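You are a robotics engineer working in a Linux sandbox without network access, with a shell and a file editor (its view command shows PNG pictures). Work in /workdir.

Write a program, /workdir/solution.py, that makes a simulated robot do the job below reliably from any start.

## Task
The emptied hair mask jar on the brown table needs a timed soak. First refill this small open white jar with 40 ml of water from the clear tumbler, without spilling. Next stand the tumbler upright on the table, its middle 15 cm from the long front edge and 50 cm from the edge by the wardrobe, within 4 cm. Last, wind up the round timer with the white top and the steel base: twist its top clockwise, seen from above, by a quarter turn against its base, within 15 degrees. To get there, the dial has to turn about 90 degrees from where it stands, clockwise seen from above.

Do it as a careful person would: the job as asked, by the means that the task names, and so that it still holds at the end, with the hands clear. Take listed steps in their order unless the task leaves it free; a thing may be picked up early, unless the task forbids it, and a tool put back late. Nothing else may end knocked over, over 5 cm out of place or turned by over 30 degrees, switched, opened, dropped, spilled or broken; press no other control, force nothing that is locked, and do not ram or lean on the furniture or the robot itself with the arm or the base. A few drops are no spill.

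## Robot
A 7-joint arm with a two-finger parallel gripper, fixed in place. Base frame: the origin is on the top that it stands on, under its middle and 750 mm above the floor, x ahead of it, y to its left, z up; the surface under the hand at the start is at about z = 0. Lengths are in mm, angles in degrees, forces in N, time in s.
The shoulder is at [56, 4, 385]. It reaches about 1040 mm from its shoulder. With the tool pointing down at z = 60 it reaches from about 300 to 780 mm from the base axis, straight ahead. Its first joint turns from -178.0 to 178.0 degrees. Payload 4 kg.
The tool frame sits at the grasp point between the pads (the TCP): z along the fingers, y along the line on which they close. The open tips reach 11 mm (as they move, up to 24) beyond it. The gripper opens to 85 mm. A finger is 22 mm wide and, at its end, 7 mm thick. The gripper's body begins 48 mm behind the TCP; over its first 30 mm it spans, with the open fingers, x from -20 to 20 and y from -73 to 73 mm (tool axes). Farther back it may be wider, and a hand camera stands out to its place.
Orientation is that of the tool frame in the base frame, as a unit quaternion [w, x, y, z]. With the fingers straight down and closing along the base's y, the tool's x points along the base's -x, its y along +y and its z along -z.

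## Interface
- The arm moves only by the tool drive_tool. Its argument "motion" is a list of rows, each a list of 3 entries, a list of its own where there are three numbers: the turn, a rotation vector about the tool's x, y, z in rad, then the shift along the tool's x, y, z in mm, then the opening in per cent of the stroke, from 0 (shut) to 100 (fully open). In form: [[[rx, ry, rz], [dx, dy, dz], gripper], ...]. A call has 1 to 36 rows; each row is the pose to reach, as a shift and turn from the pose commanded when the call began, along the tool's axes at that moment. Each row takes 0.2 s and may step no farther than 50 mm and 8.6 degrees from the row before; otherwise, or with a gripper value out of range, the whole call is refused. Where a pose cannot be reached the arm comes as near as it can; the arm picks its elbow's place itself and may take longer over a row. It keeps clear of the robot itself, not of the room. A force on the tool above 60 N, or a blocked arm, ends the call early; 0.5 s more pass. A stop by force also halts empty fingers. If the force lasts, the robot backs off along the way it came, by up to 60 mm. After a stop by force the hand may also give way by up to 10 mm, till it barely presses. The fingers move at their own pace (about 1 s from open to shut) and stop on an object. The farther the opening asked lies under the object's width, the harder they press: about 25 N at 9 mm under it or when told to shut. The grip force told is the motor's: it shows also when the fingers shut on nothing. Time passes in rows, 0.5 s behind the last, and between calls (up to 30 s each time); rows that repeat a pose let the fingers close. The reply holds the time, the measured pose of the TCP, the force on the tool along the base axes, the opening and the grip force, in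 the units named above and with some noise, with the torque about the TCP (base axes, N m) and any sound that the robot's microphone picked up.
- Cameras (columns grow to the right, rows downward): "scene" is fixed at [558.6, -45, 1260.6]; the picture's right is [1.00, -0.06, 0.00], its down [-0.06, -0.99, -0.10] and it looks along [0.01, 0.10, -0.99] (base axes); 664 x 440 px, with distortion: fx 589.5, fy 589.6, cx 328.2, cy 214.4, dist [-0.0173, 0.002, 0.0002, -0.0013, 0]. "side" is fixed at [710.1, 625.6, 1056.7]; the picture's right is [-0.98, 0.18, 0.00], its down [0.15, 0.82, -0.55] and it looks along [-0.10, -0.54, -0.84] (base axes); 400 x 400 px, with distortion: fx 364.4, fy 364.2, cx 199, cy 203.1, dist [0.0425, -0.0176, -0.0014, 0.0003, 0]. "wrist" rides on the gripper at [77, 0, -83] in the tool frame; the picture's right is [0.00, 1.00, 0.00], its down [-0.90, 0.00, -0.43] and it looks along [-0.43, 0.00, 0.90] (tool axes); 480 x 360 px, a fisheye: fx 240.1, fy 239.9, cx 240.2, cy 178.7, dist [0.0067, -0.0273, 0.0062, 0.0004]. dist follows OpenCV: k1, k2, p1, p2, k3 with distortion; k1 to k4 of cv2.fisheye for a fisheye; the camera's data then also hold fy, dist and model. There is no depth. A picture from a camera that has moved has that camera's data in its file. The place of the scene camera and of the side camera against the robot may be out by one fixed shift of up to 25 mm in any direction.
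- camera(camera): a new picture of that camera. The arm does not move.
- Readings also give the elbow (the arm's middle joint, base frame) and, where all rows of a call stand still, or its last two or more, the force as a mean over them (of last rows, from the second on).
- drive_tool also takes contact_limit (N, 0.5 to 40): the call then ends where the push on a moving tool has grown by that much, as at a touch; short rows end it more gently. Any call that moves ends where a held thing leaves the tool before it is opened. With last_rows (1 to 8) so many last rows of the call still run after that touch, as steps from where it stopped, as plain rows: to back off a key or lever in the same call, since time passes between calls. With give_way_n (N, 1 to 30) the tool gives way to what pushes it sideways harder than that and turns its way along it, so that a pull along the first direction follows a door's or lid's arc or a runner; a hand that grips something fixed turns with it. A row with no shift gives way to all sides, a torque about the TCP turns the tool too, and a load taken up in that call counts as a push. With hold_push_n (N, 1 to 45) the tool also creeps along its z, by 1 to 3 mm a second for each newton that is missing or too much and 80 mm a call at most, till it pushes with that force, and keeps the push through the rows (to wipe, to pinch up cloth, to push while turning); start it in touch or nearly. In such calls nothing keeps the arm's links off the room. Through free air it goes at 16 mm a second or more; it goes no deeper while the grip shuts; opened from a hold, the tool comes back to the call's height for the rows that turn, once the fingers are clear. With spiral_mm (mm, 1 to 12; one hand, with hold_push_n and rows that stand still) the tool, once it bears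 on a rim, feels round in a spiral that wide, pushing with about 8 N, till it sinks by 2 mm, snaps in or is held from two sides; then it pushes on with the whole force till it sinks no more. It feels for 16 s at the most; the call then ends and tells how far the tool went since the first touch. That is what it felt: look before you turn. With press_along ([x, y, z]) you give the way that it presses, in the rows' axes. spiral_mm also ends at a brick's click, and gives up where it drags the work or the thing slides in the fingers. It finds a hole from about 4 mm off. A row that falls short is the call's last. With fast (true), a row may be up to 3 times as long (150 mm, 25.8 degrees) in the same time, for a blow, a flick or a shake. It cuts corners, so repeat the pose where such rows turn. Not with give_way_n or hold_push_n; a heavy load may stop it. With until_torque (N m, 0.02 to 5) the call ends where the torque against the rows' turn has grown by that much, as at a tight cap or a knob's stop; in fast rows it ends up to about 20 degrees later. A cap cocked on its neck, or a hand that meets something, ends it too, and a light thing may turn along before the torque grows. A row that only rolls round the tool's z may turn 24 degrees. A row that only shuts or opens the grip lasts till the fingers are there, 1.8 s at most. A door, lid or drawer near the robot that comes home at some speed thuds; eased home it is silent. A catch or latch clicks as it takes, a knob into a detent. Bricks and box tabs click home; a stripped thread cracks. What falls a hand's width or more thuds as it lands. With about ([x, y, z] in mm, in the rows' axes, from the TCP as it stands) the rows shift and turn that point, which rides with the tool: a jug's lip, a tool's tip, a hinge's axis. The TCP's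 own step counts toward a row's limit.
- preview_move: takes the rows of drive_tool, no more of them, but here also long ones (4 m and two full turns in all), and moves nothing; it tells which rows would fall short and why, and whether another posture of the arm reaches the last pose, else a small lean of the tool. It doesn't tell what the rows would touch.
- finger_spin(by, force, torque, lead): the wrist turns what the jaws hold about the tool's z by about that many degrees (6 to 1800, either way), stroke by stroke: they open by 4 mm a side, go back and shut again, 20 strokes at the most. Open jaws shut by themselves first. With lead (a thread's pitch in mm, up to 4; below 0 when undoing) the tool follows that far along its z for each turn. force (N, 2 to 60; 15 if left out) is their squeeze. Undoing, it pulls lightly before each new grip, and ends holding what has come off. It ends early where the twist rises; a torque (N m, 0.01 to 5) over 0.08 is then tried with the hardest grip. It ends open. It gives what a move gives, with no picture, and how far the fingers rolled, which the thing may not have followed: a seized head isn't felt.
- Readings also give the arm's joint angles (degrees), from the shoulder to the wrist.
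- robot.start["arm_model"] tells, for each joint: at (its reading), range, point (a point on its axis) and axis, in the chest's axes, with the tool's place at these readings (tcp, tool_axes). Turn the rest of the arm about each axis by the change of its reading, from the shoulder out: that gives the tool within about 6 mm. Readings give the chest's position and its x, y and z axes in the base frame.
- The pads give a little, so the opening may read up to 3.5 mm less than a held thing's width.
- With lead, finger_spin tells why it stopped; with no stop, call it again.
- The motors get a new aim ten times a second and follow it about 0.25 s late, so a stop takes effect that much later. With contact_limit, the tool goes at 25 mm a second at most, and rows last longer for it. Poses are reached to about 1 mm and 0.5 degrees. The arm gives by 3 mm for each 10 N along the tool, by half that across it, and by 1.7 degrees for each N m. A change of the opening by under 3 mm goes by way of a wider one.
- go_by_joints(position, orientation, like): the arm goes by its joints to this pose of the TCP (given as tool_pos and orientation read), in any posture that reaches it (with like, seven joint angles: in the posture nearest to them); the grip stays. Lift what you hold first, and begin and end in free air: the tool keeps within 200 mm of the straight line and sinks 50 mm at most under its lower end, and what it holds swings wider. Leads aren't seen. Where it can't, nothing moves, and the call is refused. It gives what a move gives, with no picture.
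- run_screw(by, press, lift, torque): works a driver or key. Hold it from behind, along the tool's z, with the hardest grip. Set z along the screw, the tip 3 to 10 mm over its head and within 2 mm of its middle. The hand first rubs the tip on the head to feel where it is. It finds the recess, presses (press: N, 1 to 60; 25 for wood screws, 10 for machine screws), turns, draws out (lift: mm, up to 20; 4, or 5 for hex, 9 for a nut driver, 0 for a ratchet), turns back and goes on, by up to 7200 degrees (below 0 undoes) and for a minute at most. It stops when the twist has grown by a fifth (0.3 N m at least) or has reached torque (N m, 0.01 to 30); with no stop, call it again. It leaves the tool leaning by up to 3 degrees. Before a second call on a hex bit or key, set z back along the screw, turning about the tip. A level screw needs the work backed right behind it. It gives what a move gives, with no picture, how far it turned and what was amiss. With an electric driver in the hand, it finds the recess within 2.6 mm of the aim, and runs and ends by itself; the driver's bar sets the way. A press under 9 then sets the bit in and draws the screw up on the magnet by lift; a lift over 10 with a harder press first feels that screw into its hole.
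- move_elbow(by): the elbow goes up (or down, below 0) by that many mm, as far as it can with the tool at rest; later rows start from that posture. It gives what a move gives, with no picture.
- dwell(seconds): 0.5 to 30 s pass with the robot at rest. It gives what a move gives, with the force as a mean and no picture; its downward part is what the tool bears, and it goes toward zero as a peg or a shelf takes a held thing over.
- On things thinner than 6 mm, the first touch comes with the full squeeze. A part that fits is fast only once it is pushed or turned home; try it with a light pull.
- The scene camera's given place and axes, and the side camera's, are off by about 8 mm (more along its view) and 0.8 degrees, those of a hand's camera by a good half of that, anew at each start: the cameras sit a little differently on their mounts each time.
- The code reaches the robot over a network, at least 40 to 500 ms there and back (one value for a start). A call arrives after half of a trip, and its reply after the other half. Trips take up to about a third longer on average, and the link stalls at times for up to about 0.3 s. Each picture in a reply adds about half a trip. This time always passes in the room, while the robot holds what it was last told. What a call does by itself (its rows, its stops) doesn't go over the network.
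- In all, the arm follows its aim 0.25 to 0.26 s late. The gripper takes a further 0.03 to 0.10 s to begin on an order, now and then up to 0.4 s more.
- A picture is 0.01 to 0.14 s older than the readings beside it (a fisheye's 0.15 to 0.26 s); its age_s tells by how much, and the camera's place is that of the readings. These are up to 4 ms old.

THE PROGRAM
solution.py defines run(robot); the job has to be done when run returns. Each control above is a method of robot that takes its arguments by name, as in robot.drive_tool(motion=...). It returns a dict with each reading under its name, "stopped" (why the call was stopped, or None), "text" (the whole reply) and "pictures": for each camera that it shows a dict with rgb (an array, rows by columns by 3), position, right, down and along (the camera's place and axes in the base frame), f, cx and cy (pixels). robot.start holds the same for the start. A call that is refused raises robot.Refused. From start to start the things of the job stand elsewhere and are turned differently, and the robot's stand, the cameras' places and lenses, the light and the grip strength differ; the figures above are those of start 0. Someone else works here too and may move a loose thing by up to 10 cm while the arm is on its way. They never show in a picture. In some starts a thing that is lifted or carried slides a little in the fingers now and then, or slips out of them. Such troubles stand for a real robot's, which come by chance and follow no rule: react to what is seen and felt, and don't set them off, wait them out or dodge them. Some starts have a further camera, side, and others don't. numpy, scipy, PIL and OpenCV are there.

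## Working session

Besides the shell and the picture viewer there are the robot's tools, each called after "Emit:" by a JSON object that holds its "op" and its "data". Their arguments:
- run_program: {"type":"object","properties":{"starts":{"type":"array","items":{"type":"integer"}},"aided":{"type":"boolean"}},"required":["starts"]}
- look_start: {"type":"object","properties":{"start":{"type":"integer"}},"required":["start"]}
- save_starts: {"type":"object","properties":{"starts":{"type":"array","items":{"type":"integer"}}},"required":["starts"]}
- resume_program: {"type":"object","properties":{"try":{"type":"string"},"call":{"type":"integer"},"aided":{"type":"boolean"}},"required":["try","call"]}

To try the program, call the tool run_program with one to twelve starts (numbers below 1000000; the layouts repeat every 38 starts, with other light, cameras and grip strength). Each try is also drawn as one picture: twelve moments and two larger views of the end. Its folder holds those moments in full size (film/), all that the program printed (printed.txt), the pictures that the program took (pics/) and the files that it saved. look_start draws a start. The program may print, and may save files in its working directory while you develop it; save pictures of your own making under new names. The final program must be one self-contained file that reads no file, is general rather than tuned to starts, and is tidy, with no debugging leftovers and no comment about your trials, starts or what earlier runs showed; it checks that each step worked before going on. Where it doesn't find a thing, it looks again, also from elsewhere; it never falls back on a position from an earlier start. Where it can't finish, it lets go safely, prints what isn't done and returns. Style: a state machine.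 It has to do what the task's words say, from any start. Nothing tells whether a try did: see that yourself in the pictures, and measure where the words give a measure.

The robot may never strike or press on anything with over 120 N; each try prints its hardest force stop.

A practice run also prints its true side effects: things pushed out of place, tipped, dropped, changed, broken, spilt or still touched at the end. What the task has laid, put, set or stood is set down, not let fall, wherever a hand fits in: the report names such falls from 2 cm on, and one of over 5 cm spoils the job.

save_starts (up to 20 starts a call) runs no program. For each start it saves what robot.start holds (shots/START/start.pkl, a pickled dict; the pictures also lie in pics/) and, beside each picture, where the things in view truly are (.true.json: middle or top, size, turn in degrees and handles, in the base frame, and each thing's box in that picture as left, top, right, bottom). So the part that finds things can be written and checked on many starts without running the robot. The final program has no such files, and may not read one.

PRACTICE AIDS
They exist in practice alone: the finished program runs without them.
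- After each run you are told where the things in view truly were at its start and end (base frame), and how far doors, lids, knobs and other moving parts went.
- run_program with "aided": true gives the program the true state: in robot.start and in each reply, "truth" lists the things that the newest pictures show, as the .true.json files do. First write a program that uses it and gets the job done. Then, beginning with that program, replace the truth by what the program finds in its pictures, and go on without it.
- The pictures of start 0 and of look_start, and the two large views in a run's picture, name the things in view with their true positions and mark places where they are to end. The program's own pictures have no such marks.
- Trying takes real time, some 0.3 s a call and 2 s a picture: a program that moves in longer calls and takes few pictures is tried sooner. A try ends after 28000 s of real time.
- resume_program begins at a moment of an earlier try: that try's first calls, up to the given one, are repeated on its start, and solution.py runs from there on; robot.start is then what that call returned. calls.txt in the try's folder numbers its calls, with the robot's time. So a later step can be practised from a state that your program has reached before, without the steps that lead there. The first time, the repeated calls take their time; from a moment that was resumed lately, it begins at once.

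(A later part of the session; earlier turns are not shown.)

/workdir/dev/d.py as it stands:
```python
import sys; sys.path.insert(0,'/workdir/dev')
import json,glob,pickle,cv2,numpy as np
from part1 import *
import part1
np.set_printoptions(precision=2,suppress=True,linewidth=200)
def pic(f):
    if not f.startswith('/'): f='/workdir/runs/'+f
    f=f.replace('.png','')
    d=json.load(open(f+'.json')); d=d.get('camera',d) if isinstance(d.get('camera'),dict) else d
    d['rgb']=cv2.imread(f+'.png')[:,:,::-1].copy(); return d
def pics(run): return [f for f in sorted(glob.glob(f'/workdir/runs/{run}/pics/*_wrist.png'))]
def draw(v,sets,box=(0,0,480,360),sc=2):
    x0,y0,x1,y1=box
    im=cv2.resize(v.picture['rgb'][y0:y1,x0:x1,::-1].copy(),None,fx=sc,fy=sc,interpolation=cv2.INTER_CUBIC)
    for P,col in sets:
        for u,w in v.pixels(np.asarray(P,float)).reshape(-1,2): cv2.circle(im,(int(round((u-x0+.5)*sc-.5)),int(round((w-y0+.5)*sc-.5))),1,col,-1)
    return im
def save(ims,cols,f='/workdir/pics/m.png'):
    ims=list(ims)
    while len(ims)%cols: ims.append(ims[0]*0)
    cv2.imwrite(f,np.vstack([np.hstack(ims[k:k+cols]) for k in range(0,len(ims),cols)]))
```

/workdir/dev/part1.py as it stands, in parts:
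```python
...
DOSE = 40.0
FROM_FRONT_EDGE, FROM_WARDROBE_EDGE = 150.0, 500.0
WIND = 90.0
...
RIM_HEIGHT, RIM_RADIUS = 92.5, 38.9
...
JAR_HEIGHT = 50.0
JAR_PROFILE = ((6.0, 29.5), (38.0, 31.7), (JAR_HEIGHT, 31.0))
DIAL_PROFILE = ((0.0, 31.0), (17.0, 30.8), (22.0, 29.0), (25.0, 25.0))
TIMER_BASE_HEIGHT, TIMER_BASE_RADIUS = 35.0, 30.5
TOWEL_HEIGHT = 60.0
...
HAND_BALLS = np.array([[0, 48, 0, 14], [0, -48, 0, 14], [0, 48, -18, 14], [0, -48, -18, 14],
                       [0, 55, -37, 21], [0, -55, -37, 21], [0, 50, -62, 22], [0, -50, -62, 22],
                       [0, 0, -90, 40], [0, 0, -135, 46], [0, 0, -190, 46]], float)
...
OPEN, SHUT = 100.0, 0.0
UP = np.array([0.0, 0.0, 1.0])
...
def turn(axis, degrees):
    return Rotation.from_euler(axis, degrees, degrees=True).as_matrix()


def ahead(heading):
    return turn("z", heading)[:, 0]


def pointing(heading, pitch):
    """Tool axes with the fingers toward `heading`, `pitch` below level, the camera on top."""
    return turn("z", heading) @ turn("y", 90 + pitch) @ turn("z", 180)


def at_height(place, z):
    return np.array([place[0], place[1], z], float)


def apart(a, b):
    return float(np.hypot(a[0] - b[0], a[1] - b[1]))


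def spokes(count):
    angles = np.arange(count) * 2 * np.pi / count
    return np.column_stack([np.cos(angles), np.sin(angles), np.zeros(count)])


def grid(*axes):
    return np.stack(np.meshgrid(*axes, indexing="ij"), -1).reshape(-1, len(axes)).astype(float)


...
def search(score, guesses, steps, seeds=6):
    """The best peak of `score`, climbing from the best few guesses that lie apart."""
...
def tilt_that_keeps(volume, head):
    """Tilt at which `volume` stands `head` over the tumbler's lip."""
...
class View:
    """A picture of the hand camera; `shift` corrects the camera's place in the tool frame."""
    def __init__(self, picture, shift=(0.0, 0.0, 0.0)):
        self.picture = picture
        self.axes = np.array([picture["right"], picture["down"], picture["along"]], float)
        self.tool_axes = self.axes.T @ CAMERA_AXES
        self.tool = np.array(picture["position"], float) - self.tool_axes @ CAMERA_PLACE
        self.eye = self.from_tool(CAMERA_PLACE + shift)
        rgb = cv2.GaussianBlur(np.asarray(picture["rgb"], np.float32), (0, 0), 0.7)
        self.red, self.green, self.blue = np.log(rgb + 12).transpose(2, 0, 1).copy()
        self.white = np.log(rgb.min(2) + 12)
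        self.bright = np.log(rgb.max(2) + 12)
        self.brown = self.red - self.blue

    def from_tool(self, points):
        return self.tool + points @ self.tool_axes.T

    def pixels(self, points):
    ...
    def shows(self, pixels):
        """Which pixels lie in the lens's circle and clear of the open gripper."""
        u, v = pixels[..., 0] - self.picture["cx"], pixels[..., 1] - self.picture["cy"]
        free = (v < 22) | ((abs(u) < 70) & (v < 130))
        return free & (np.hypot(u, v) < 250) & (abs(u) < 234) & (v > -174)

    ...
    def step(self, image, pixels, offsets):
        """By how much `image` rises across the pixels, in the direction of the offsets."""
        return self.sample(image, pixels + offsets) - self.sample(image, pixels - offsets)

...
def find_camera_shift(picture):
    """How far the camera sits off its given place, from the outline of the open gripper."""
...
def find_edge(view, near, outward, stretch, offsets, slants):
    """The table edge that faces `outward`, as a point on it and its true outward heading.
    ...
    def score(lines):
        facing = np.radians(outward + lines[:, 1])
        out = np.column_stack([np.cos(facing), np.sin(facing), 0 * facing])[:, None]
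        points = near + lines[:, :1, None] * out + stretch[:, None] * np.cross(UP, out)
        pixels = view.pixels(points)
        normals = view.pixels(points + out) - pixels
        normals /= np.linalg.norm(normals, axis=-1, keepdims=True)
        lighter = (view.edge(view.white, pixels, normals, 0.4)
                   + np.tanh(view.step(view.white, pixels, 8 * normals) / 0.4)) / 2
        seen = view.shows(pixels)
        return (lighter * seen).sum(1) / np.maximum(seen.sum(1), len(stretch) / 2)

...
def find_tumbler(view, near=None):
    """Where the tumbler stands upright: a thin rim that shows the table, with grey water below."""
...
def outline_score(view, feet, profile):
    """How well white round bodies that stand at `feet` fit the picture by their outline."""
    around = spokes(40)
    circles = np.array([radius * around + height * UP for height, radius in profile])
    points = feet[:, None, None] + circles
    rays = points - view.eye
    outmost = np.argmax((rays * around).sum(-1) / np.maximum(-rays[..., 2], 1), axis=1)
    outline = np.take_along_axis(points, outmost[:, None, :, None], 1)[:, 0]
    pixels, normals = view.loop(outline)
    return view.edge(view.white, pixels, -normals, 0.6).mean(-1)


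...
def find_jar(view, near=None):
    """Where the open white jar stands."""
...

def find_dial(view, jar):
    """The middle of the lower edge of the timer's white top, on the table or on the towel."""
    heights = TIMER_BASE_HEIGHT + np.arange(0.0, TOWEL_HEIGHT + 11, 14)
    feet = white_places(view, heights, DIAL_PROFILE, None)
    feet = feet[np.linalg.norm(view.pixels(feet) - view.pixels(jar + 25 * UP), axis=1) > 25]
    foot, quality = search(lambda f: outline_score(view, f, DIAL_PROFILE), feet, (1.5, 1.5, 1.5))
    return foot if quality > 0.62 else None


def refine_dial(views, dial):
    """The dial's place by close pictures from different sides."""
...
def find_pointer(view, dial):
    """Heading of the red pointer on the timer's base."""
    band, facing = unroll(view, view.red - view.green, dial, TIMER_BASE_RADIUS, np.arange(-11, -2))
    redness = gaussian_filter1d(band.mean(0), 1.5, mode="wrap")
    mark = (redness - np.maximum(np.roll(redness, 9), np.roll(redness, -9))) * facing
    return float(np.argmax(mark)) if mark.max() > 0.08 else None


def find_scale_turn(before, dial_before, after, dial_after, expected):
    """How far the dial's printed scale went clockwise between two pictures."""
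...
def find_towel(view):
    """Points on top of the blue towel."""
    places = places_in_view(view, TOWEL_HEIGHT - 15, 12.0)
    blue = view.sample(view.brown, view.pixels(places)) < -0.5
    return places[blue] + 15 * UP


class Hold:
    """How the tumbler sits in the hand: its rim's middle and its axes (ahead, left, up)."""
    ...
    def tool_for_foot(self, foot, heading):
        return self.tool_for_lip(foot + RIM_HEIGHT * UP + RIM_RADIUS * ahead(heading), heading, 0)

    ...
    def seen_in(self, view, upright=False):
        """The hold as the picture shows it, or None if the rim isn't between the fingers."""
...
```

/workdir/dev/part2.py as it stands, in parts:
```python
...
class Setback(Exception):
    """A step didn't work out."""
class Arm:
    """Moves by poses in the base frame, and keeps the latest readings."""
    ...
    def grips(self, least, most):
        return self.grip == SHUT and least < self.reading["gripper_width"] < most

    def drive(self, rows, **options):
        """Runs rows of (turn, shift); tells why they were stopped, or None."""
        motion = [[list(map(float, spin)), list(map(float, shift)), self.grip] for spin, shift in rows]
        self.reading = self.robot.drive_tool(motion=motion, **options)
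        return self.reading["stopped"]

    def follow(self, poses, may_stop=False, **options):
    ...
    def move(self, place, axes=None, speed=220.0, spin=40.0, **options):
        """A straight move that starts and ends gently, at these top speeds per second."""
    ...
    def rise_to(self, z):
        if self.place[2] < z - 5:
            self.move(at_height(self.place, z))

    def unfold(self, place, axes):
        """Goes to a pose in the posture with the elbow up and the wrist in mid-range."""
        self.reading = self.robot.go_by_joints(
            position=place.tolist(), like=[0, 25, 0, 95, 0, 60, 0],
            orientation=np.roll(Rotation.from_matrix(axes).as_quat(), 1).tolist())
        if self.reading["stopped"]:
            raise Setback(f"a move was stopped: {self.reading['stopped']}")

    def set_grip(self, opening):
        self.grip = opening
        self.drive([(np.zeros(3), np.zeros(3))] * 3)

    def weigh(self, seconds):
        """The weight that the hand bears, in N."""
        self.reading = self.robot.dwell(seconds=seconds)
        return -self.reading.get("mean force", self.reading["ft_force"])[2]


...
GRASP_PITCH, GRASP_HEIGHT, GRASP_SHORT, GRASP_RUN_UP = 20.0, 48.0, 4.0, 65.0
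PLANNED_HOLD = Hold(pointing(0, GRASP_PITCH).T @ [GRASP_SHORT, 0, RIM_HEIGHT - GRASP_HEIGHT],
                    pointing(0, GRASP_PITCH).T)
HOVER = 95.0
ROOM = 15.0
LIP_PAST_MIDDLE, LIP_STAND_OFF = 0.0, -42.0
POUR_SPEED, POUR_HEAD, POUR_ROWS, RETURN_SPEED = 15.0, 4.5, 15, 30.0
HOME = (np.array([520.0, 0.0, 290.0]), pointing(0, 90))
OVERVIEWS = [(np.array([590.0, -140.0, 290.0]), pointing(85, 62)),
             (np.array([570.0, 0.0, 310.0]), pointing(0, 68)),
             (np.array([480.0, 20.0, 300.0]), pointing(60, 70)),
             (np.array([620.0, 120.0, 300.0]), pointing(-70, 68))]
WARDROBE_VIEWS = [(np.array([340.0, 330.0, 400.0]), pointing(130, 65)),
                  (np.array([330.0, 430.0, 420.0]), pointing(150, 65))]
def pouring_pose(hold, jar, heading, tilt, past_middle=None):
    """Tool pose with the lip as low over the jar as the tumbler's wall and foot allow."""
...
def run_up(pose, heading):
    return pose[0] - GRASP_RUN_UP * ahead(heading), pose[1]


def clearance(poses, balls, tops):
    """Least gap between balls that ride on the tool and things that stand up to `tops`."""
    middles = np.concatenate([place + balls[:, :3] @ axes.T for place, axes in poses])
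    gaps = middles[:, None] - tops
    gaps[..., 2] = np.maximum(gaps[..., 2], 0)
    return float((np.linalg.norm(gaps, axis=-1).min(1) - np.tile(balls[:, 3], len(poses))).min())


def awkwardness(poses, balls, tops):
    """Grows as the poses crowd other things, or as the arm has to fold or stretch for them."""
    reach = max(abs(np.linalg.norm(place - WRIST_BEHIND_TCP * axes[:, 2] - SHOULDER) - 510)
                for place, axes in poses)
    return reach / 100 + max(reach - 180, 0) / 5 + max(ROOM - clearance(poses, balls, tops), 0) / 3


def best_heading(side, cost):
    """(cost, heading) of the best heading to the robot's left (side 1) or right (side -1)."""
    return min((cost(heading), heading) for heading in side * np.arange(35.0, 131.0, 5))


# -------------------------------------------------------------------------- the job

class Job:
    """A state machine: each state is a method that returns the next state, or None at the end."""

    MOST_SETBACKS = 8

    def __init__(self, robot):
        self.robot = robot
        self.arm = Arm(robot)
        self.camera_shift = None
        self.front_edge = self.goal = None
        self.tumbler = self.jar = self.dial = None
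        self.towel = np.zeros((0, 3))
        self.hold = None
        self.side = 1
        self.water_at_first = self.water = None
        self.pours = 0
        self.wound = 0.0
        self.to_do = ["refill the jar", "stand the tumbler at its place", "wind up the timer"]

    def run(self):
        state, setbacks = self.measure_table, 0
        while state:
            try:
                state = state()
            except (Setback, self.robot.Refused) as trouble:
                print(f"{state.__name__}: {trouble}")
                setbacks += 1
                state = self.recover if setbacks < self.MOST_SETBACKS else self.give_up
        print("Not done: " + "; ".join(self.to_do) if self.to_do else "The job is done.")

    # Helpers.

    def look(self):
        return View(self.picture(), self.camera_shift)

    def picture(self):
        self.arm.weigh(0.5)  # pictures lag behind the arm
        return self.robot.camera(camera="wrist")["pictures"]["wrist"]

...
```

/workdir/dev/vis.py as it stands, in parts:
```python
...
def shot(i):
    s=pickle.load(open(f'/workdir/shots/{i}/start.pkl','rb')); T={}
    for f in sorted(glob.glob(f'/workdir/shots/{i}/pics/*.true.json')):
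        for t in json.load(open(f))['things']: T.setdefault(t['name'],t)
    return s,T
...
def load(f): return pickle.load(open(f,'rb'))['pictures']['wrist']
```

View /workdir/pics/m.png

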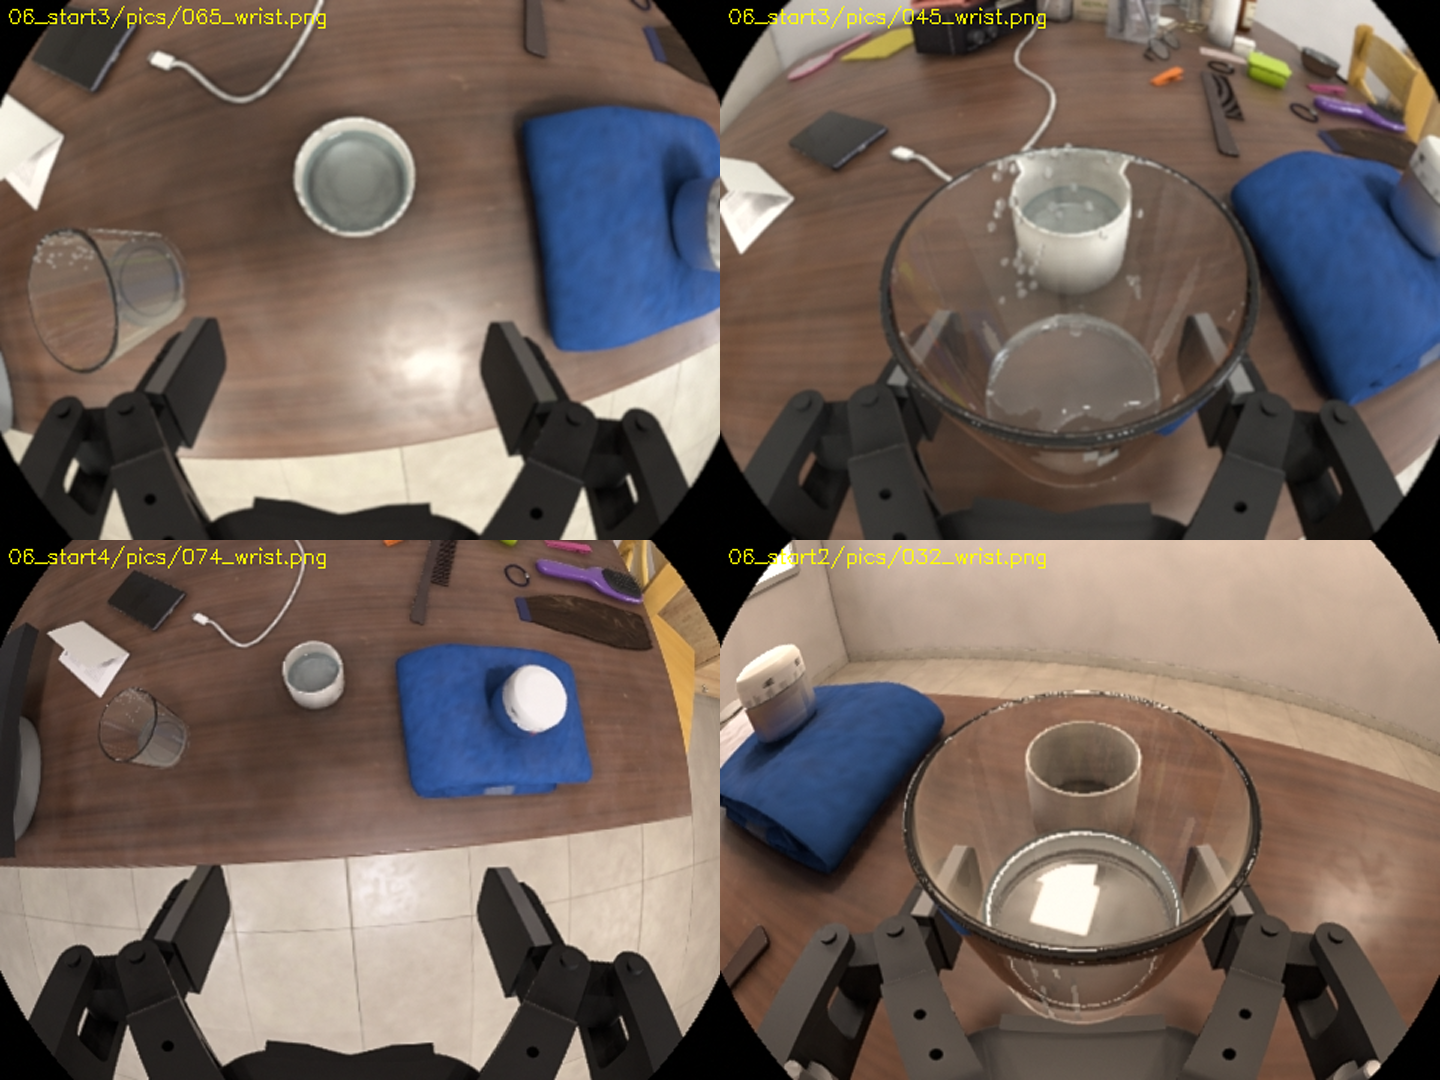

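```bash
cd /workdir; ls runs/006_start3/pics | head -12; ls runs/006_start3 runs/005_start0; ls runs/005_start0/pics | grep wrist.png | tr '\n' ' '; python - <<'E'
import json
for t in json.load(open('/workdir/shots/3/pics/000_wrist.true.json'))['things']:
    if t['name'] in('tumbler','hair mask jar','dial','kitchen timer'): print(t)
E
nproc
```

```text
000_scene.json
000_scene.png
000_side.json
000_side.png
000_wrist.json
000_wrist.png
004_wrist.json
004_wrist.png
007_wrist.json
007_wrist.png
012_wrist.json
012_wrist.png
runs/005_start0:
calls.txt
film
film.png
p00_wristup.pkl
p01_wrist30.pkl
p02_wrist50.pkl
p03_wrist56.pkl
p04_wrist60.pkl
p05_wrist62.pkl
p06_wrist64.pkl
p07_wrist66.pkl
p08_wrist68.pkl
p09_wrist70.pkl
p10_wrist72.pkl
p11_side.pkl
p12_wristafter.pkl
p13_wristjar.pkl
p14_wristtimer.pkl
p15_wristtg.pkl
p16_wristtt.pkl
p17_wristtt.pkl
p18_wristtt.pkl
pics
printed.txt
solution.py

runs/006_start3:
calls.txt
film
film.png
pics
printed.txt
solution.py
000_wrist.png 010_wrist.png 029_wrist.png 035_wrist.png 041_wrist.png 047_wrist.png 052_wrist.png 057_wrist.png 062_wrist.png 067_wrist.png 072_wrist.png 077_wrist.png 085_wrist.png 094_wrist.png 096_wrist.png 101_wrist.png 103_wrist.png 105_wrist.png 107_wrist.png {'name': 'tumbler', 'centre': [556.0, -37.0, 46.0], 'size': [80.0, 78.0, 92.0], 'yaw': 127.0, 'tilt': 0, 'foot_top_z': [0.0, 92.0], 'box': [309, 122, 368, 181]}
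{'name': 'hair mask jar', 'centre': [537.0, 92.0, 25.0], 'size': [64.0, 64.0, 49.0], 'yaw': 156.0, 'tilt': 0, 'foot_top_z': [0.0, 49.0], 'box': [371, 119, 411, 159]}
{'name': 'dial', 'centre': [770.0, 40.0, 103.0], 'moves': 'turns', 'axis': [0.0, 0.0, -1.0], 'pivot': [770.0, 40.0, 95.0], 'now': 0.0, 'shut_open': [0.0, 355.0]}
{'name': 'kitchen timer', 'centre': [770.0, 40.0, 72.0], 'size': [62.0, 62.0, 34.0], 'yaw': 0.0, 'tilt': 0, 'foot_top_z': [55.0, 90.0]}
2
```

```bash
cd /workdir/dev; cat > a.py <<'E'
from d import *
ims=[]
for run,n,jar in(('006_start1','035',(573,-35)),('006_start3','033',(537,92)),('006_start4','034',(559,52)),('006_start3','065',(537,92)),('005_start0','094',None),('005_start0','077',None)):
    P=pics(run); sh=find_camera_shift(pic(P[0])); v=View(pic(f'{run}/pics/{n}_wrist'),sh)
    if jar is None:
        import vis; jar=vis.shot(0)[1]['hair mask jar']['centre'][:2]
    f,q=search(lambda f:outline_score(v,f,JAR_PROFILE),grid(np.arange(-9,10,3),np.arange(-9,10,3),[0])+[*jar,0],(1,1,0)); print(f,jar,q)
    u,w=v.pixels(f+35*UP).astype(int); w=max(w,60)
    ims.append(draw(v,[(f+50*UP+31*spokes(24),(0,255,0)),(f+10*UP+28.7*spokes(24),(0,0,255)),(f+25*UP+28.7*spokes(24),(255,0,0))],(u-60,w-60,u+60,w+60),4))
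save(ims,3)
E
python a.py
```

```text
[573.62 -36.     0.  ] (573, -35) 0.39997509121894836
[539.62  92.75   0.  ] (537, 92) 0.7264017462730408
[560.38  52.44   0.  ] (559, 52) 0.8098697662353516
[539.25  92.19   0.  ] (537, 92) 0.8121151924133301
[581.5   50.94   0.  ] [582.0, 50.0] 0.7983589172363281
[581.19  50.56   0.  ] [582.0, 50.0] 0.5780736207962036
```

View /workdir/pics/m.png

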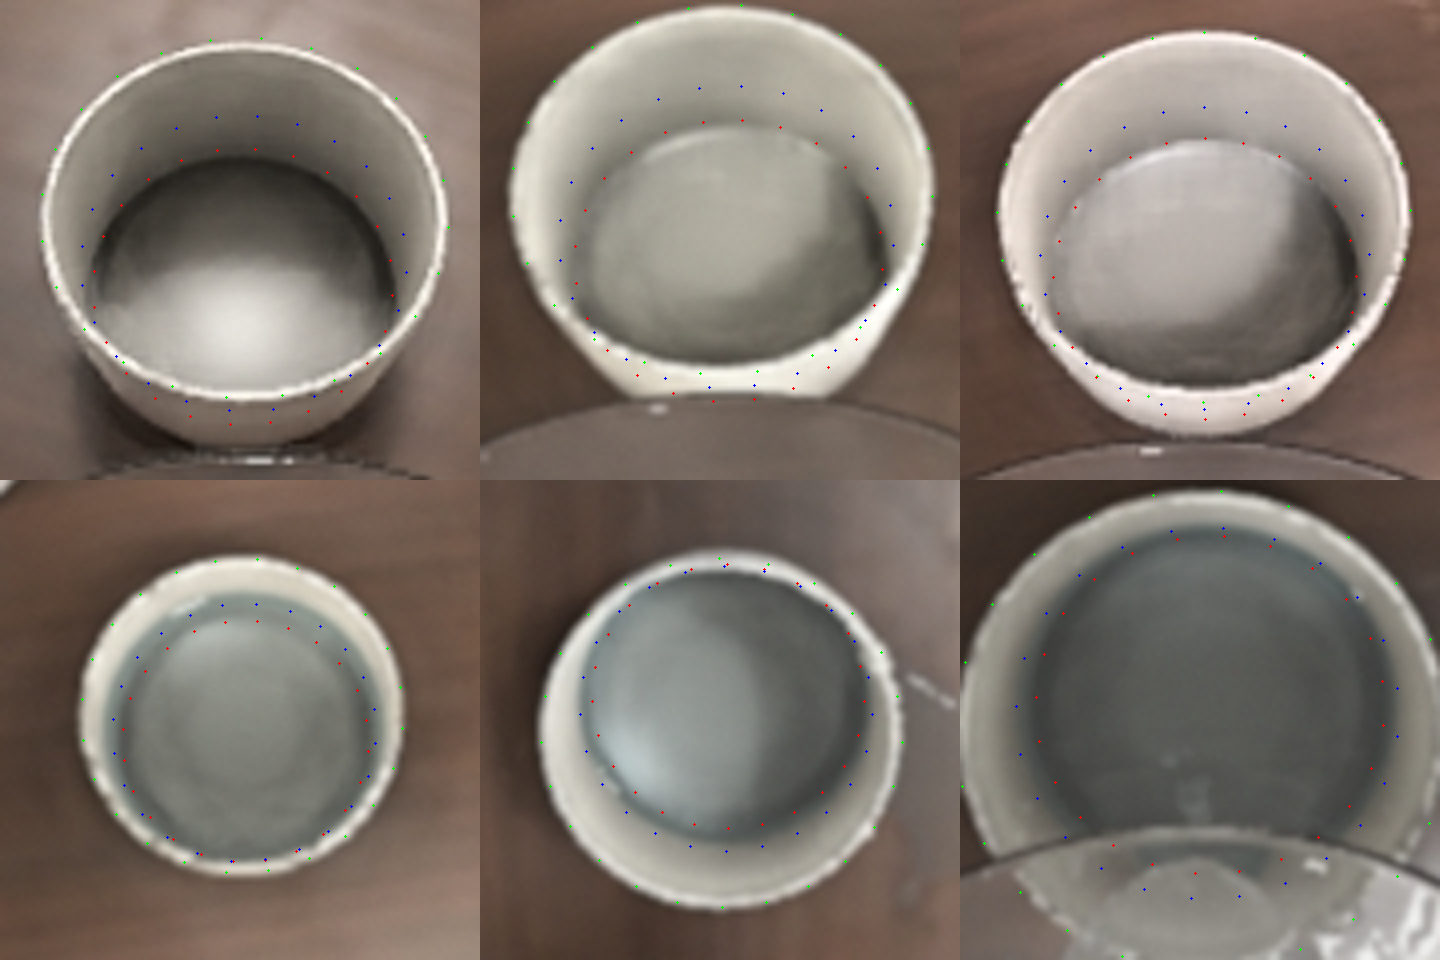

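```bash
cd /workdir/dev; cp part1.py part1_v1.py; cp part2.py part2_v1.py; python - <<'E'
s=open('part1.py').read()
s=s.replace('''JAR_PROFILE = ((6.0, 29.5), (38.0, 31.7), (JAR_HEIGHT, 31.0))
''','''JAR_PROFILE = ((6.0, 29.5), (38.0, 31.7), (JAR_HEIGHT, 31.0))
JAR_BORE, JAR_FLOOR = 28.7, 9.0
''')
s=s.replace('''        self.brown = self.red - self.blue
''','''        self.brown = self.red - self.blue
        self.ruddy = self.red - self.green
        self.pale = self.white - 4 * np.maximum(self.ruddy, 0)
''')
s=s.replace('''        lighter = (view.edge(view.white, pixels, normals, 0.4)
                   + np.tanh(view.step(view.white, pixels, 8 * normals) / 0.4)) / 2
        seen = view.shows(pixels)
        return (lighter * seen).sum(1)''','''        greyer = (view.edge(view.ruddy, pixels, -normals, 0.1)
                  + np.tanh(view.step(view.pale, pixels, 8 * normals) / 0.6)) / 2
        seen = view.shows(pixels)
        return (greyer * seen).sum(1)''')
s=s.replace("return view.edge(view.white, pixels, -normals, 0.6).mean(-1)","return view.edge(view.pale, pixels, -normals, 1.0).mean(-1)")
s=s.replace("view.red - view.green, dial","view.ruddy, dial")
s=s.replace('''def find_dial(view, jar):''','''def water_in_jar(view, jar):
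    """The volume in the jar, by the line on its far wall below which it looks blue."""
    far = spokes(72)[spokes(72) @ (jar - view.eye) > 0.3 * apart(jar, view.eye)]

    def score(levels):
        shores = jar + JAR_BORE * far + levels[:, None] * UP
        pixels = view.pixels(shores)
        return view.edge(view.brown + view.red / 2, pixels, view.pixels(shores + UP) - pixels, 0.3).mean(1)

    (level,), quality = search(score, grid(np.arange(JAR_FLOOR, JAR_HEIGHT - 6, 0.5)), (0.5,), seeds=1)
    return np.pi * JAR_BORE ** 2 * max(level - JAR_FLOOR, 0) / 1000 if quality > 0.25 else 0.0


def find_dial(view, jar):''')
open('part1.py','w').write(s)

s=open('part2.py').read()
a=s.index('# -------------------------------------------------------------------------- the job')
head=s[:a]
head=head.replace('''LIP_PAST_MIDDLE, LIP_STAND_OFF = 0.0, -42.0
POUR_SPEED, POUR_HEAD, POUR_ROWS, RETURN_SPEED = 15.0, 4.5, 15, 30.0
''','''LIP_PAST_MIDDLE, LIP_STAND_OFF = 3.0, -38.0
FIRST_PORTION = 22.0
POUR_SPEED, POUR_HEAD, POUR_ROWS, RETURN_SPEED = 20.0, 7.0, 6, 40.0
''')
job='''# -------------------------------------------------------------------------- the job

REFILL, STAND, WIND_UP = "refill the jar", "stand the tumbler at its place", "wind up the timer"


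class Job:
    """A state machine: each state is a method that returns the next state, or None at the end."""

    MOST_SETBACKS = 8

    def __init__(self, robot):
        self.robot = robot
        self.arm = Arm(robot)
        self.camera_shift = None
        self.front_edge = self.goal = None
        self.tumbler = self.jar = self.dial = None
        self.towel = np.zeros((0, 3))
        self.hold = None
        self.side = 1
        self.in_tumbler = self.in_jar = 0.0
        self.pours = 0
        self.timer_views = None
        self.wound = self.twisted = 0.0
        self.to_do = [REFILL, STAND, WIND_UP]

    def run(self):
        state, setbacks = self.measure_table, 0
        while state:
            try:
                state = state()
            except (Setback, self.robot.Refused) as trouble:
                print(f"{state.__name__}: {trouble}")
                setbacks += 1
                state = self.recover if setbacks < self.MOST_SETBACKS else self.give_up
        print("Not done: " + "; ".join(self.to_do) if self.to_do else "The job is done.")

    # Looking.

    def picture(self):
        self.arm.weigh(0.5)  # pictures lag behind the arm
        return self.robot.camera(camera="wrist")["pictures"]["wrist"]

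    def look(self):
        return View(self.picture(), self.camera_shift)

    def spot_things(self, view, found):
        """Adds what the picture shows to `found`; tells whether all three things are known."""
        for name, finder in (("tumbler", find_tumbler), ("jar", find_jar)):
            if found.get(name) is None:
                found[name] = finder(view)
        if found.get("dial") is None and found["jar"] is not None:
            found["dial"], self.towel = find_dial(view, found["jar"]), find_towel(view)
        if any(found.get(name) is None for name in ("tumbler", "jar", "dial")):
            return False
        self.tumbler, self.jar, self.dial = found["tumbler"], found["jar"], found["dial"]
        return True

    def tumbler_stayed(self):
        seen = find_tumbler(self.look(), self.tumbler)
        if seen is None:
            raise Setback("the tumbler isn't where it was")
        moved, self.tumbler = apart(seen, self.tumbler), seen
        return moved < 12

    def check_hold(self):
        """Looks how the tumbler sits in the hand now; returns the picture."""
        view = self.look()
        self.hold.seen_in(view)
        seen = self.hold.seen_in(view, upright=True) if self.arm.grips(60, 83) else None
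        if seen is None:
            raise Setback("the tumbler isn't in the hand as it should be")
        self.hold = seen
        return view

    # Planning.

    def obstacles(self, jar=True):
        tops = [self.towel, self.dial + DIAL_PROFILE[-1][0] * UP + 32 * spokes(16)]
        if jar:
            tops += [self.jar + JAR_HEIGHT * UP + radius * spokes(24) for radius in (12, 32)]
        return np.concatenate(tops)

    def standing_cost(self, foot, heading):
        pose = PLANNED_HOLD.tool_for_foot(foot, heading)
        halfway = (pose[0] + run_up(pose, heading)[0]) / 2, pose[1]
        return awkwardness([pose, halfway, run_up(pose, heading)], HAND_BALLS, self.obstacles())

    def pouring_cost(self, heading):
        foot = self.beside_jar(heading)
        poses = [PLANNED_HOLD.tool_for_foot(foot + ROOM * UP, heading)]
        poses += [pouring_pose(PLANNED_HOLD, self.jar, heading, tilt) for tilt in (45, 80)]
        balls = np.concatenate([HAND_BALLS, PLANNED_HOLD.balls()])
        overhang = max((foot - self.front_edge[0]) @ ahead(self.front_edge[1]) + 40, 0)
        return awkwardness(poses, balls, self.obstacles(jar=False)) + overhang / 10

    def beside_jar(self, heading):
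        """The spot over which the tumbler is upright before and after a pour."""
        return self.jar - 92 * ahead(heading)

    def free_goal(self):
        """The spot nearest to the goal, within its tolerance, that leaves room around the tumbler."""
        spots = [self.goal + reach * way for reach in (0, 8, 16, 24) for way in spokes(12)]
        room = [np.linalg.norm((self.obstacles() - spot)[:, :2], axis=1).min() for spot in spots]
        if max(room) < RIM_RADIUS + 2:
            raise Setback("the tumbler's place is taken")
        return spots[int(np.argmax(np.minimum(room, RIM_RADIUS + 12)))]

    def next_step(self):
        if STAND in self.to_do:
            return self.reach_for_tumbler
        return self.sight_timer if self.to_do else None

    # Moving.

    def go_high(self, place, axes):
        """Moves the empty hand above the things; it changes sides with the fingers down."""
        self.arm.rise_to(GRASP_HEIGHT + HOVER)
        if self.arm.axes[1, 2] * axes[1, 2] < -0.05:
            self.arm.move(*HOME)
        self.arm.move(place, axes)

    def right_tumbler(self, **options):
        """Holds the tumbler upright, just over the spot where it was last upright."""
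        pose = self.hold.tool_for_foot(self.tumbler + ROOM * UP, self.arm.heading)
        self.arm.move(*pose, speed=60, spin=25, **options)

    def carry(self, spot, heading):
        """Takes the tumbler upright to just over `spot`, lifting it over whatever is in the way."""
        balls = np.concatenate([HAND_BALLS, self.hold.balls()])
        for z in (ROOM, JAR_HEIGHT + 25, 150):
            way = [self.hold.tool_for_foot(at_height(self.tumbler + k * (spot - self.tumbler), z),
                                           self.arm.heading + k * (heading - self.arm.heading))
                   for k in np.linspace(0, 1, 15)]
            if clearance(way, balls, self.obstacles()) > 8:
                break
        try:
            if z > ROOM:
                self.arm.move(*way[0], speed=80)
            self.arm.move(*way[-1], speed=80, spin=25)
        finally:
            self.tumbler = at_height(self.arm.place + self.arm.axes @ self.hold.rim, 0)
        if z > ROOM:
            self.right_tumbler(contact_limit=6)

    def set_down(self):
        """Lowers the upright tumbler until it touches the table; tells whether it did."""
        self.right_tumbler(contact_limit=5, may_stop=True)
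        return self.arm.move(self.arm.place - (ROOM + 10) * UP, speed=12, contact_limit=4, may_stop=True)

    def let_go(self):
        self.hold = None
        self.arm.set_grip(OPEN)
        self.arm.move(*run_up((self.arm.place + 3 * UP, self.arm.axes), self.arm.heading), speed=70)
        self.arm.move(self.arm.place + HOVER * UP)

    # States.

    def measure_table(self):
        """Finds the two edges of the table and from them the tumbler's goal."""
        self.arm.rise_to(280)
        for behind, overview in zip(WARDROBE_VIEWS, OVERVIEWS):
            self.arm.unfold(*behind)
            wardrobe_picture = self.picture()
            self.arm.unfold(*overview)
            picture = self.picture()
            self.camera_shift = find_camera_shift(picture)
            if self.camera_shift is None:
                continue
            view = View(picture, self.camera_shift)
            self.front_edge = find_edge(view, np.array([560.0, 0, 0]), -90, np.linspace(-350, 450, 60),
                                        np.arange(20, 320, 3), np.arange(-10, 10.1, 0.5))
            if self.front_edge is None:
                continue
            point, facing = self.front_edge
            on_goal_line = point - FROM_FRONT_EDGE * ahead(facing)
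            edge = find_edge(View(wardrobe_picture, self.camera_shift), on_goal_line, facing - 90,
                             np.linspace(-650, -230, 50), np.arange(580, 900, 3), [0.0])
            if edge is not None:
                self.goal = edge[0] - FROM_WARDROBE_EDGE * ahead(edge[1])
                return self.next_step() if self.spot_things(view, {}) else self.find_things
        raise Setback("the table's edges weren't found")

    def find_things(self):
        """Looks over the table, from one side after another, for tumbler, jar and timer."""
        found = {}
        for overview in OVERVIEWS:
            self.go_high(*overview)
            if self.spot_things(self.look(), found):
                return self.next_step()
        raise Setback("not found: " + ", ".join(name for name in found if found[name] is None))

    def reach_for_tumbler(self):
        """Chooses the side to work from and brings the open hand down in front of the tumbler."""
        def cost(side):
            return (best_heading(side, lambda h: self.standing_cost(self.tumbler, h))[0]
                    + best_heading(side, self.pouring_cost)[0]
                    + best_heading(side, lambda h: self.standing_cost(self.goal, h))[0])

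        for _ in range(4):
            self.side = min((1, -1), key=cost)
            heading = best_heading(self.side, lambda h: self.standing_cost(self.tumbler, h))[1]
            place, axes = run_up(PLANNED_HOLD.tool_for_foot(self.tumbler, heading), heading)
            self.go_high(place + HOVER * UP, axes)
            if self.tumbler_stayed():
                self.arm.move(*run_up(PLANNED_HOLD.tool_for_foot(self.tumbler, heading), heading),
                              contact_limit=5)
                if self.tumbler_stayed():
                    return self.grasp_tumbler
        raise Setback("the tumbler doesn't stay in one place")

    def grasp_tumbler(self):
        """Closes the hand around the tumbler, reads its water level and lifts it."""
        heading = self.arm.heading
        pose = PLANNED_HOLD.tool_for_foot(self.tumbler, heading)
        self.arm.move(*run_up(pose, heading), speed=30)
        self.arm.move(*pose, contact_limit=5)
        self.arm.set_grip(SHUT)
        view = self.look()
        upright = Hold(PLANNED_HOLD.rim, view.tool_axes.T @ turn("z", heading))
        self.hold = upright.seen_in(view, upright=True) if self.arm.grips(68, 82) else None
        if self.hold is None:
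            self.let_go()
            raise Setback("the hand didn't close around the tumbler")
        self.in_tumbler = self.hold.water_in(view)
        if self.in_tumbler is None and REFILL in self.to_do:
            raise Setback("the water in the tumbler doesn't show")
        self.arm.move(self.arm.place + ROOM * UP, speed=30)
        if self.arm.weigh(1.0) < 1.5:
            raise Setback("the tumbler didn't come up with the hand")
        return self.carry_to_jar if REFILL in self.to_do else self.place_tumbler

    def carry_to_jar(self):
        """Takes the upright tumbler to the side of the jar that is best to pour from."""
        heading = best_heading(self.side, self.pouring_cost)[1]
        self.carry(self.beside_jar(heading), heading)
        self.check_hold()
        return self.gauge_jar

    def gauge_jar(self):
        """Tips the tumbler short of pouring and looks over its lip at the jar and the water in it."""
        tilt = min(tilt_that_keeps(self.in_tumbler, -8), 50)
        self.arm.move(*pouring_pose(self.hold, self.jar, self.arm.heading, tilt, LIP_STAND_OFF),
                      speed=50, spin=25)
        view = self.check_hold()
        seen = find_jar(view, self.jar)
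        if seen is None:
            raise Setback("the jar isn't where it was")
        moved, self.jar = apart(seen, self.jar), seen
        if moved > 15:
            self.right_tumbler()
            return self.carry_to_jar
        self.in_jar = water_in_jar(view, self.jar)
        print(f"The jar holds {self.in_jar:.1f} ml.")
        if self.in_jar < DOSE - 4:
            return self.pour if self.pours < 6 else self.give_up
        self.to_do.remove(REFILL)
        self.right_tumbler()
        return self.place_tumbler

    def pour(self):
        """Pours one portion and rights the tumbler briskly, since a trickle runs down its outside.

        The first portion stays well short of the dose, so that the next can make up its error.
        """
        heading, first = self.arm.heading, tilt_that_keeps(self.in_tumbler, -5)
        self.arm.move(*pouring_pose(self.hold, self.jar, heading, first), speed=40, spin=15)
        self.in_tumbler -= (DOSE if self.in_jar > 5 else FIRST_PORTION) - self.in_jar
        self.pours += 1
        last = tilt_that_keeps(self.in_tumbler, POUR_HEAD)
        down, up = (int(np.ceil((last - first) / (0.2 * speed))) for speed in (POUR_SPEED, RETURN_SPEED))
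        tilts = [*np.linspace(first, last, down + 1)[1:], *[last] * POUR_ROWS,
                 *np.linspace(last, first, up + 1)[1:]]
        self.arm.follow([pouring_pose(self.hold, self.jar, heading, tilt) for tilt in tilts])
        self.arm.weigh(1.0)  # the last drops fall into the jar
        return self.gauge_jar

    def place_tumbler(self):
        """Stands the tumbler at its goal and looks whether it is there."""
        spot = self.free_goal()
        self.carry(spot, best_heading(self.side, lambda h: self.standing_cost(spot, h))[1])
        self.check_hold()
        if not self.set_down():
            raise Setback("the tumbler didn't touch the table")
        self.let_go()
        self.tumbler_stayed()
        if apart(self.tumbler, self.goal) > 30:
            raise Setback("the tumbler stands off its place")
        self.to_do.remove(STAND)
        return self.find_things

    def look_at_timer(self, poses):
        views = []
        for pose in poses:
            self.arm.move(*pose)
            views.append(self.look())
        dial = refine_dial(views, self.dial)
        if dial is None:
            raise Setback("the timer isn't where it was")
        self.dial = dial
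        return views

    def timer_poses(self):
        return [(self.dial + 50 * UP - 75 * ahead(60), pointing(60, 28)),
                (self.dial + 55 * UP, pointing(WIND / 2, 90))]

    def sight_timer(self):
        """Looks at the timer closely, from its side and from above."""
        self.go_high(*self.timer_poses()[0])
        self.timer_views = self.look_at_timer(self.timer_poses())
        return self.wind_timer

    def wind_timer(self):
        """Twists the timer's top while pressing it down, so that friction holds its base."""
        self.arm.move(self.dial + 48 * UP, speed=60)
        self.arm.move(self.dial + 22 * UP, contact_limit=5)
        self.arm.set_grip(SHUT)
        if not self.arm.grips(55, 66):
            raise Setback("the hand didn't close around the timer's top")
        heading, twist = self.arm.heading, np.radians(WIND + 4 - self.wound)
        rolls = [0.0] * 8 + list(np.linspace(0, twist, 21)[1:]) + [twist] * 2
        self.arm.drive([((0, 0, roll), np.zeros(3)) for roll in rolls], hold_push_n=PRESS)
        self.twisted = heading - self.arm.heading
        self.wound += self.twisted
        self.arm.set_grip(OPEN)
        self.arm.move(at_height(self.arm.place, self.dial[2] + 55), speed=60)
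        return self.check_timer

    def check_timer(self):
        """Reads how far the scale went against the pointer on the base."""
        dial_before, (side_before, top_before) = self.dial, self.timer_views
        top, side = self.look_at_timer([(self.arm.place, self.arm.axes), self.timer_poses()[0]])
        scale_turn = find_scale_turn(top_before, dial_before, top, self.dial, self.twisted)
        if scale_turn is not None:
            self.wound += scale_turn - self.twisted
        pointers = find_pointer(side_before, dial_before), find_pointer(side, self.dial)
        if None not in pointers:
            self.wound -= pointers[0] - pointers[1]
        print(f"The timer is wound by {self.wound:.0f} degrees.", self.twisted, scale_turn, pointers)
        if abs(self.wound - WIND) > 8:
            raise Setback("the timer isn't at a quarter turn")
        self.to_do.remove(WIND_UP)
        return self.find_things

    def recover(self):
        """Empties the hand safely and starts over from what the table shows."""
        if self.hold is not None:
            try:
                if self.arm.grips(60, 83):
                    self.set_down()
            finally:
                self.let_go()
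        elif self.arm.grip == SHUT:
            self.arm.set_grip(OPEN)
        self.arm.rise_to(200)
        return self.measure_table if self.goal is None else self.find_things

    def give_up(self):
        try:
            self.recover()
        except (Setback, self.robot.Refused) as trouble:
            print(f"give_up: {trouble}")


def run(robot):
    Job(robot).run()
'''
head=head.replace("FIRST_PORTION = 22.0\n","FIRST_PORTION = 22.0\nPRESS = 8.0\n")
open('part2.py','w').write(head+job)
E
cat > devwrap.py <<'E'


# ---- development wrapper
import time as _time, sys as _sys, pickle as _pk
np.set_printoptions(precision=1,suppress=True,linewidth=200)
_T={}; _D=[]; _J=[None]; FALLBACK=True; WEIGH=0
_search=search
def search(*a,**k):
    r=_search(*a,**k); print('   fit',_sys._getframe(1).f_code.co_name,r[0],round(r[1],2)); return r
class _Log:
    def __init__(s,robot): s._r=robot; s.start=robot.start; s.Refused=robot.Refused; s.n=0; s.note(robot.start)
    def note(s,r):
        for x in r.get('truth',[]): _T[x['name']]=x
    def __getattr__(s,name):
        f=getattr(s._r,name)
        def g(**k):
            r=f(**k); s.n+=1; s.note(r)
            fr=_sys._getframe(1); ch=[]
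            while fr and fr.f_code.co_name!='run': ch.append(fr.f_code.co_name); fr=fr.f_back
            if name=='camera':
                j=_J[0]; p=dict(r['pictures']['wrist']); del p['rgb']
                _D.append(dict(n=s.n,ch=ch[::-1],pic=p,truth={k:dict(v) for k,v in _T.items() if k in('tumbler','hair mask jar','dial','kitchen timer')},shift=j.camera_shift,hold=j.hold and (j.hold.rim,j.hold.axes),tumbler=j.tumbler,jar=j.jar,dial=j.dial,width=j.arm.reading['gripper_width']))
                _pk.dump(_D,open('meta.pkl','wb'))
                print(s.n,'PIC',len(_D),ch[-1],*[(x['name'][:4],*map(int,x['centre']),x.get('tilt',x.get('now'))) for x in r.get('truth',[]) if x['name'] in('tumbler','hair mask jar','dial')])
            elif 'picture' not in ch:
                ex=[l[:90] for l in r['text'].split('\n') if l.split(':')[0] not in('clock','tool_pos','orientation','ft_force','mean force','ft_torque','gripper_width','finger_force','joint angles','elbow','chest position','chest axes',"joints allow a turn about the tool's z of")]
                print(s.n,'/'.join(ch[::-1][:3]),f"t={r.get('clock')}",r.get('tool_pos'),'F',r.get('mean force',r.get('ft_force')),'w',r.get('gripper_width'),r.get('finger_force'),'q',[round(q) for q in r.get('joint angles',[])],*(['!!']+ex if ex else []))
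            return r
        return g
def _guard(fn,name,dz,tol):
    f=globals()[fn]
    def g(*a):
        r=f(*a)
        if name not in _T: return r
        t=np.array(_T[name]['centre']); t[2]=0 if dz is None else t[2]+dz
        if r is None or np.linalg.norm(r-t)>tol:
            print('MISS',fn,r,t)
            if FALLBACK: return t
        return r
    globals()[fn]=g
_guard('find_tumbler','tumbler',None,12); _guard('find_jar','hair mask jar',None,12); _guard('find_dial','dial',-12,25)
_wi=Hold.water_in
def water_in(self,view):
    v=_wi(self,view); print('WATER',v)
    if FALLBACK and _T and _J[0].pours==0 and (v is None or abs(v-87)>12): print('MISS water'); return 87.
    return v
Hold.water_in=water_in
def _weigh(j):
    if WEIGH: print('WEIGHT',[round(j.arm.weigh(30),3) for _ in range(WEIGH)])
_gj=Job.gauge_jar
def gauge_jar(self):
    if self.pours==0: _weigh(self)
    n=_gj(self)
    if REFILL not in self.to_do: _weigh(self); self.hold.water_in(self.look())
    return n
Job.gauge_jar=gauge_jar
_pt=Job.place_tumbler
def place_tumbler(self):
    h=self.arm.heading; n=_pt(self)
    self.arm.move(at_height(self.jar-95*ahead(h),125),pointing(h,65)); puddle(self); return n
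def puddle(self):
    v=self.look(); s=find_jar(v,self.jar)
    if s is not None: print('PUDDLE jar',water_in_jar(v,s))
Job.place_tumbler=place_tumbler
def run(robot):
    _J[0]=j=Job(_Log(robot)); j.run(); print('goal',j.goal,'front',j.front_edge,'side',j.side); print(' '*3000)
E
cat > variants.py <<'E'
import sys,pickle
# usage: variants.py "start:code" ... ; "*:code" for all
V={}; A=''
for a in sys.argv[1:]:
    i,c=a.split(':',1)
    if i=='*': A=c; continue
    for i in i.split(','): V[tuple(pickle.load(open(f'/workdir/shots/{i}/start.pkl','rb'))['tool_pos'])]=c
src=''.join(open(f'/workdir/dev/{f}.py').read() for f in('part1','part2','devwrap'))+A+'\n'
if V: src+=f'''
_V={V!r}
_run=run
def run(robot):
    k=min(_V,key=lambda k:np.linalg.norm(np.array(k)-robot.start['tool_pos']))
    if np.linalg.norm(np.array(k)-robot.start['tool_pos'])<2: print('VARIANT',_V[k]); exec(_V[k],globals())
    _run(robot)
'''
open('/workdir/solution.py','w').write(src)
E
cat > a.py <<'E'
from d import *
_s=part1.search
def S(*a,**k):
    r=_s(*a,**k); print('   ',sys._getframe(1).f_code.co_name,r[0],round(r[1],2),end=''); return r
part1.search=S
for s in(1,2,3,4):
    P=pics(f'006_start{s}'); sh=find_camera_shift(pic(P[2])); v=View(pic(P[2]),sh)
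    point,facing=find_edge(v, np.array([560.0, 0, 0]), -90, np.linspace(-350, 450, 60),np.arange(20, 320, 3), np.arange(-10, 10.1, 0.5))
    e=find_edge(View(pic(P[1]),sh),point-150*ahead(facing),facing-90,np.linspace(-650,-230,50),np.arange(580,900,3),[0.]); find_dial(v,find_jar(v))
    print('\nGOAL',e[0]-500*ahead(e[1]))
for run,n,jar in(('006_start1','035',(573,-35)),('006_start1','099',(573,-35)),('006_start3','033',(537,92)),('006_start4','034',(559,52)),('006_start3','065',(537,92)),('005_start0','094',(582,50)),('005_start0','077',(582,50))):
    P=pics(run); sh=find_camera_shift(pic(P[0])); v=View(pic(f'{run}/pics/{n}_wrist'),sh)
    j=find_jar(v,np.array([*jar,0.])); print(j is not None and water_in_jar(v,j))
E
python a.py
```

```text
    find_camera_shift [-2.94 -1.56 -1.12] 0.76    find_edge [147.62   0.06] 0.89    find_edge [676.25   0.  ] 0.89    find_jar [571.66 -34.25   0.  ] 0.81    find_dial [765.44 -11.09  95.69] 0.77
GOAL [383.75   2.18   0.  ]
    find_camera_shift [-5.25 -0.56 -2.38] 0.73    find_edge [146.62   0.12] 0.9    find_edge [674.   0.] 0.89    find_jar [523.47 -18.88   0.  ] 0.82    find_dial [762.62 -12.31 104.81] 0.61
GOAL [385.99   3.     0.  ]
    find_camera_shift [-7.12  3.31  4.56] 0.68    find_edge [97.38 -0.69] 0.9    find_edge [673.5   0. ] 0.88    find_jar [541.84  93.34   0.  ] 0.76    find_dial [767.41  33.34 102.84] 0.71
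GOAL [387.14  54.7    0.  ]
    find_camera_shift [-3.56  2.81  3.06] 0.77    find_edge [146.5   -0.47] 0.87    find_edge [681.   0.] 0.88    find_jar [558.91  54.34   0.  ] 0.79    find_dial [765.44 -12.5   97.41] 0.74
GOAL [379.03   4.98   0.  ]
    find_camera_shift [-2.88 -1.62 -1.31] 0.61    find_jar [573.53 -35.78   0.  ] 0.41False
    find_camera_shift [-2.88 -1.62 -1.31] 0.61    find_jar [573.72 -36.06   0.  ] 0.42False
    find_camera_shift [-7.12  3.38  4.5 ] 0.62    find_jar [539.59  92.81   0.  ] 0.71    water_in_jar [15.66] 0.110.0
    find_camera_shift [-3.56  2.88  2.94] 0.69    find_jar [560.38  52.44   0.  ] 0.8    water_in_jar [17.78] 0.110.0
    find_camera_shift [-7.12  3.38  4.5 ] 0.62    find_jar [539.22  92.34   0.  ] 0.8    water_in_jar [33.75] 0.3164.04553670767557
    find_camera_shift [-1.38  4.81  2.75] 0.61    find_jar [581.59  51.     0.  ] 0.76    water_in_jar [21.25] 0.3331.69930604723336
    find_camera_shift [-1.38  4.81  2.75] 0.61    find_jar [581.22  50.81   0.  ] 0.56    water_in_jar [21.62] 0.160.0
```

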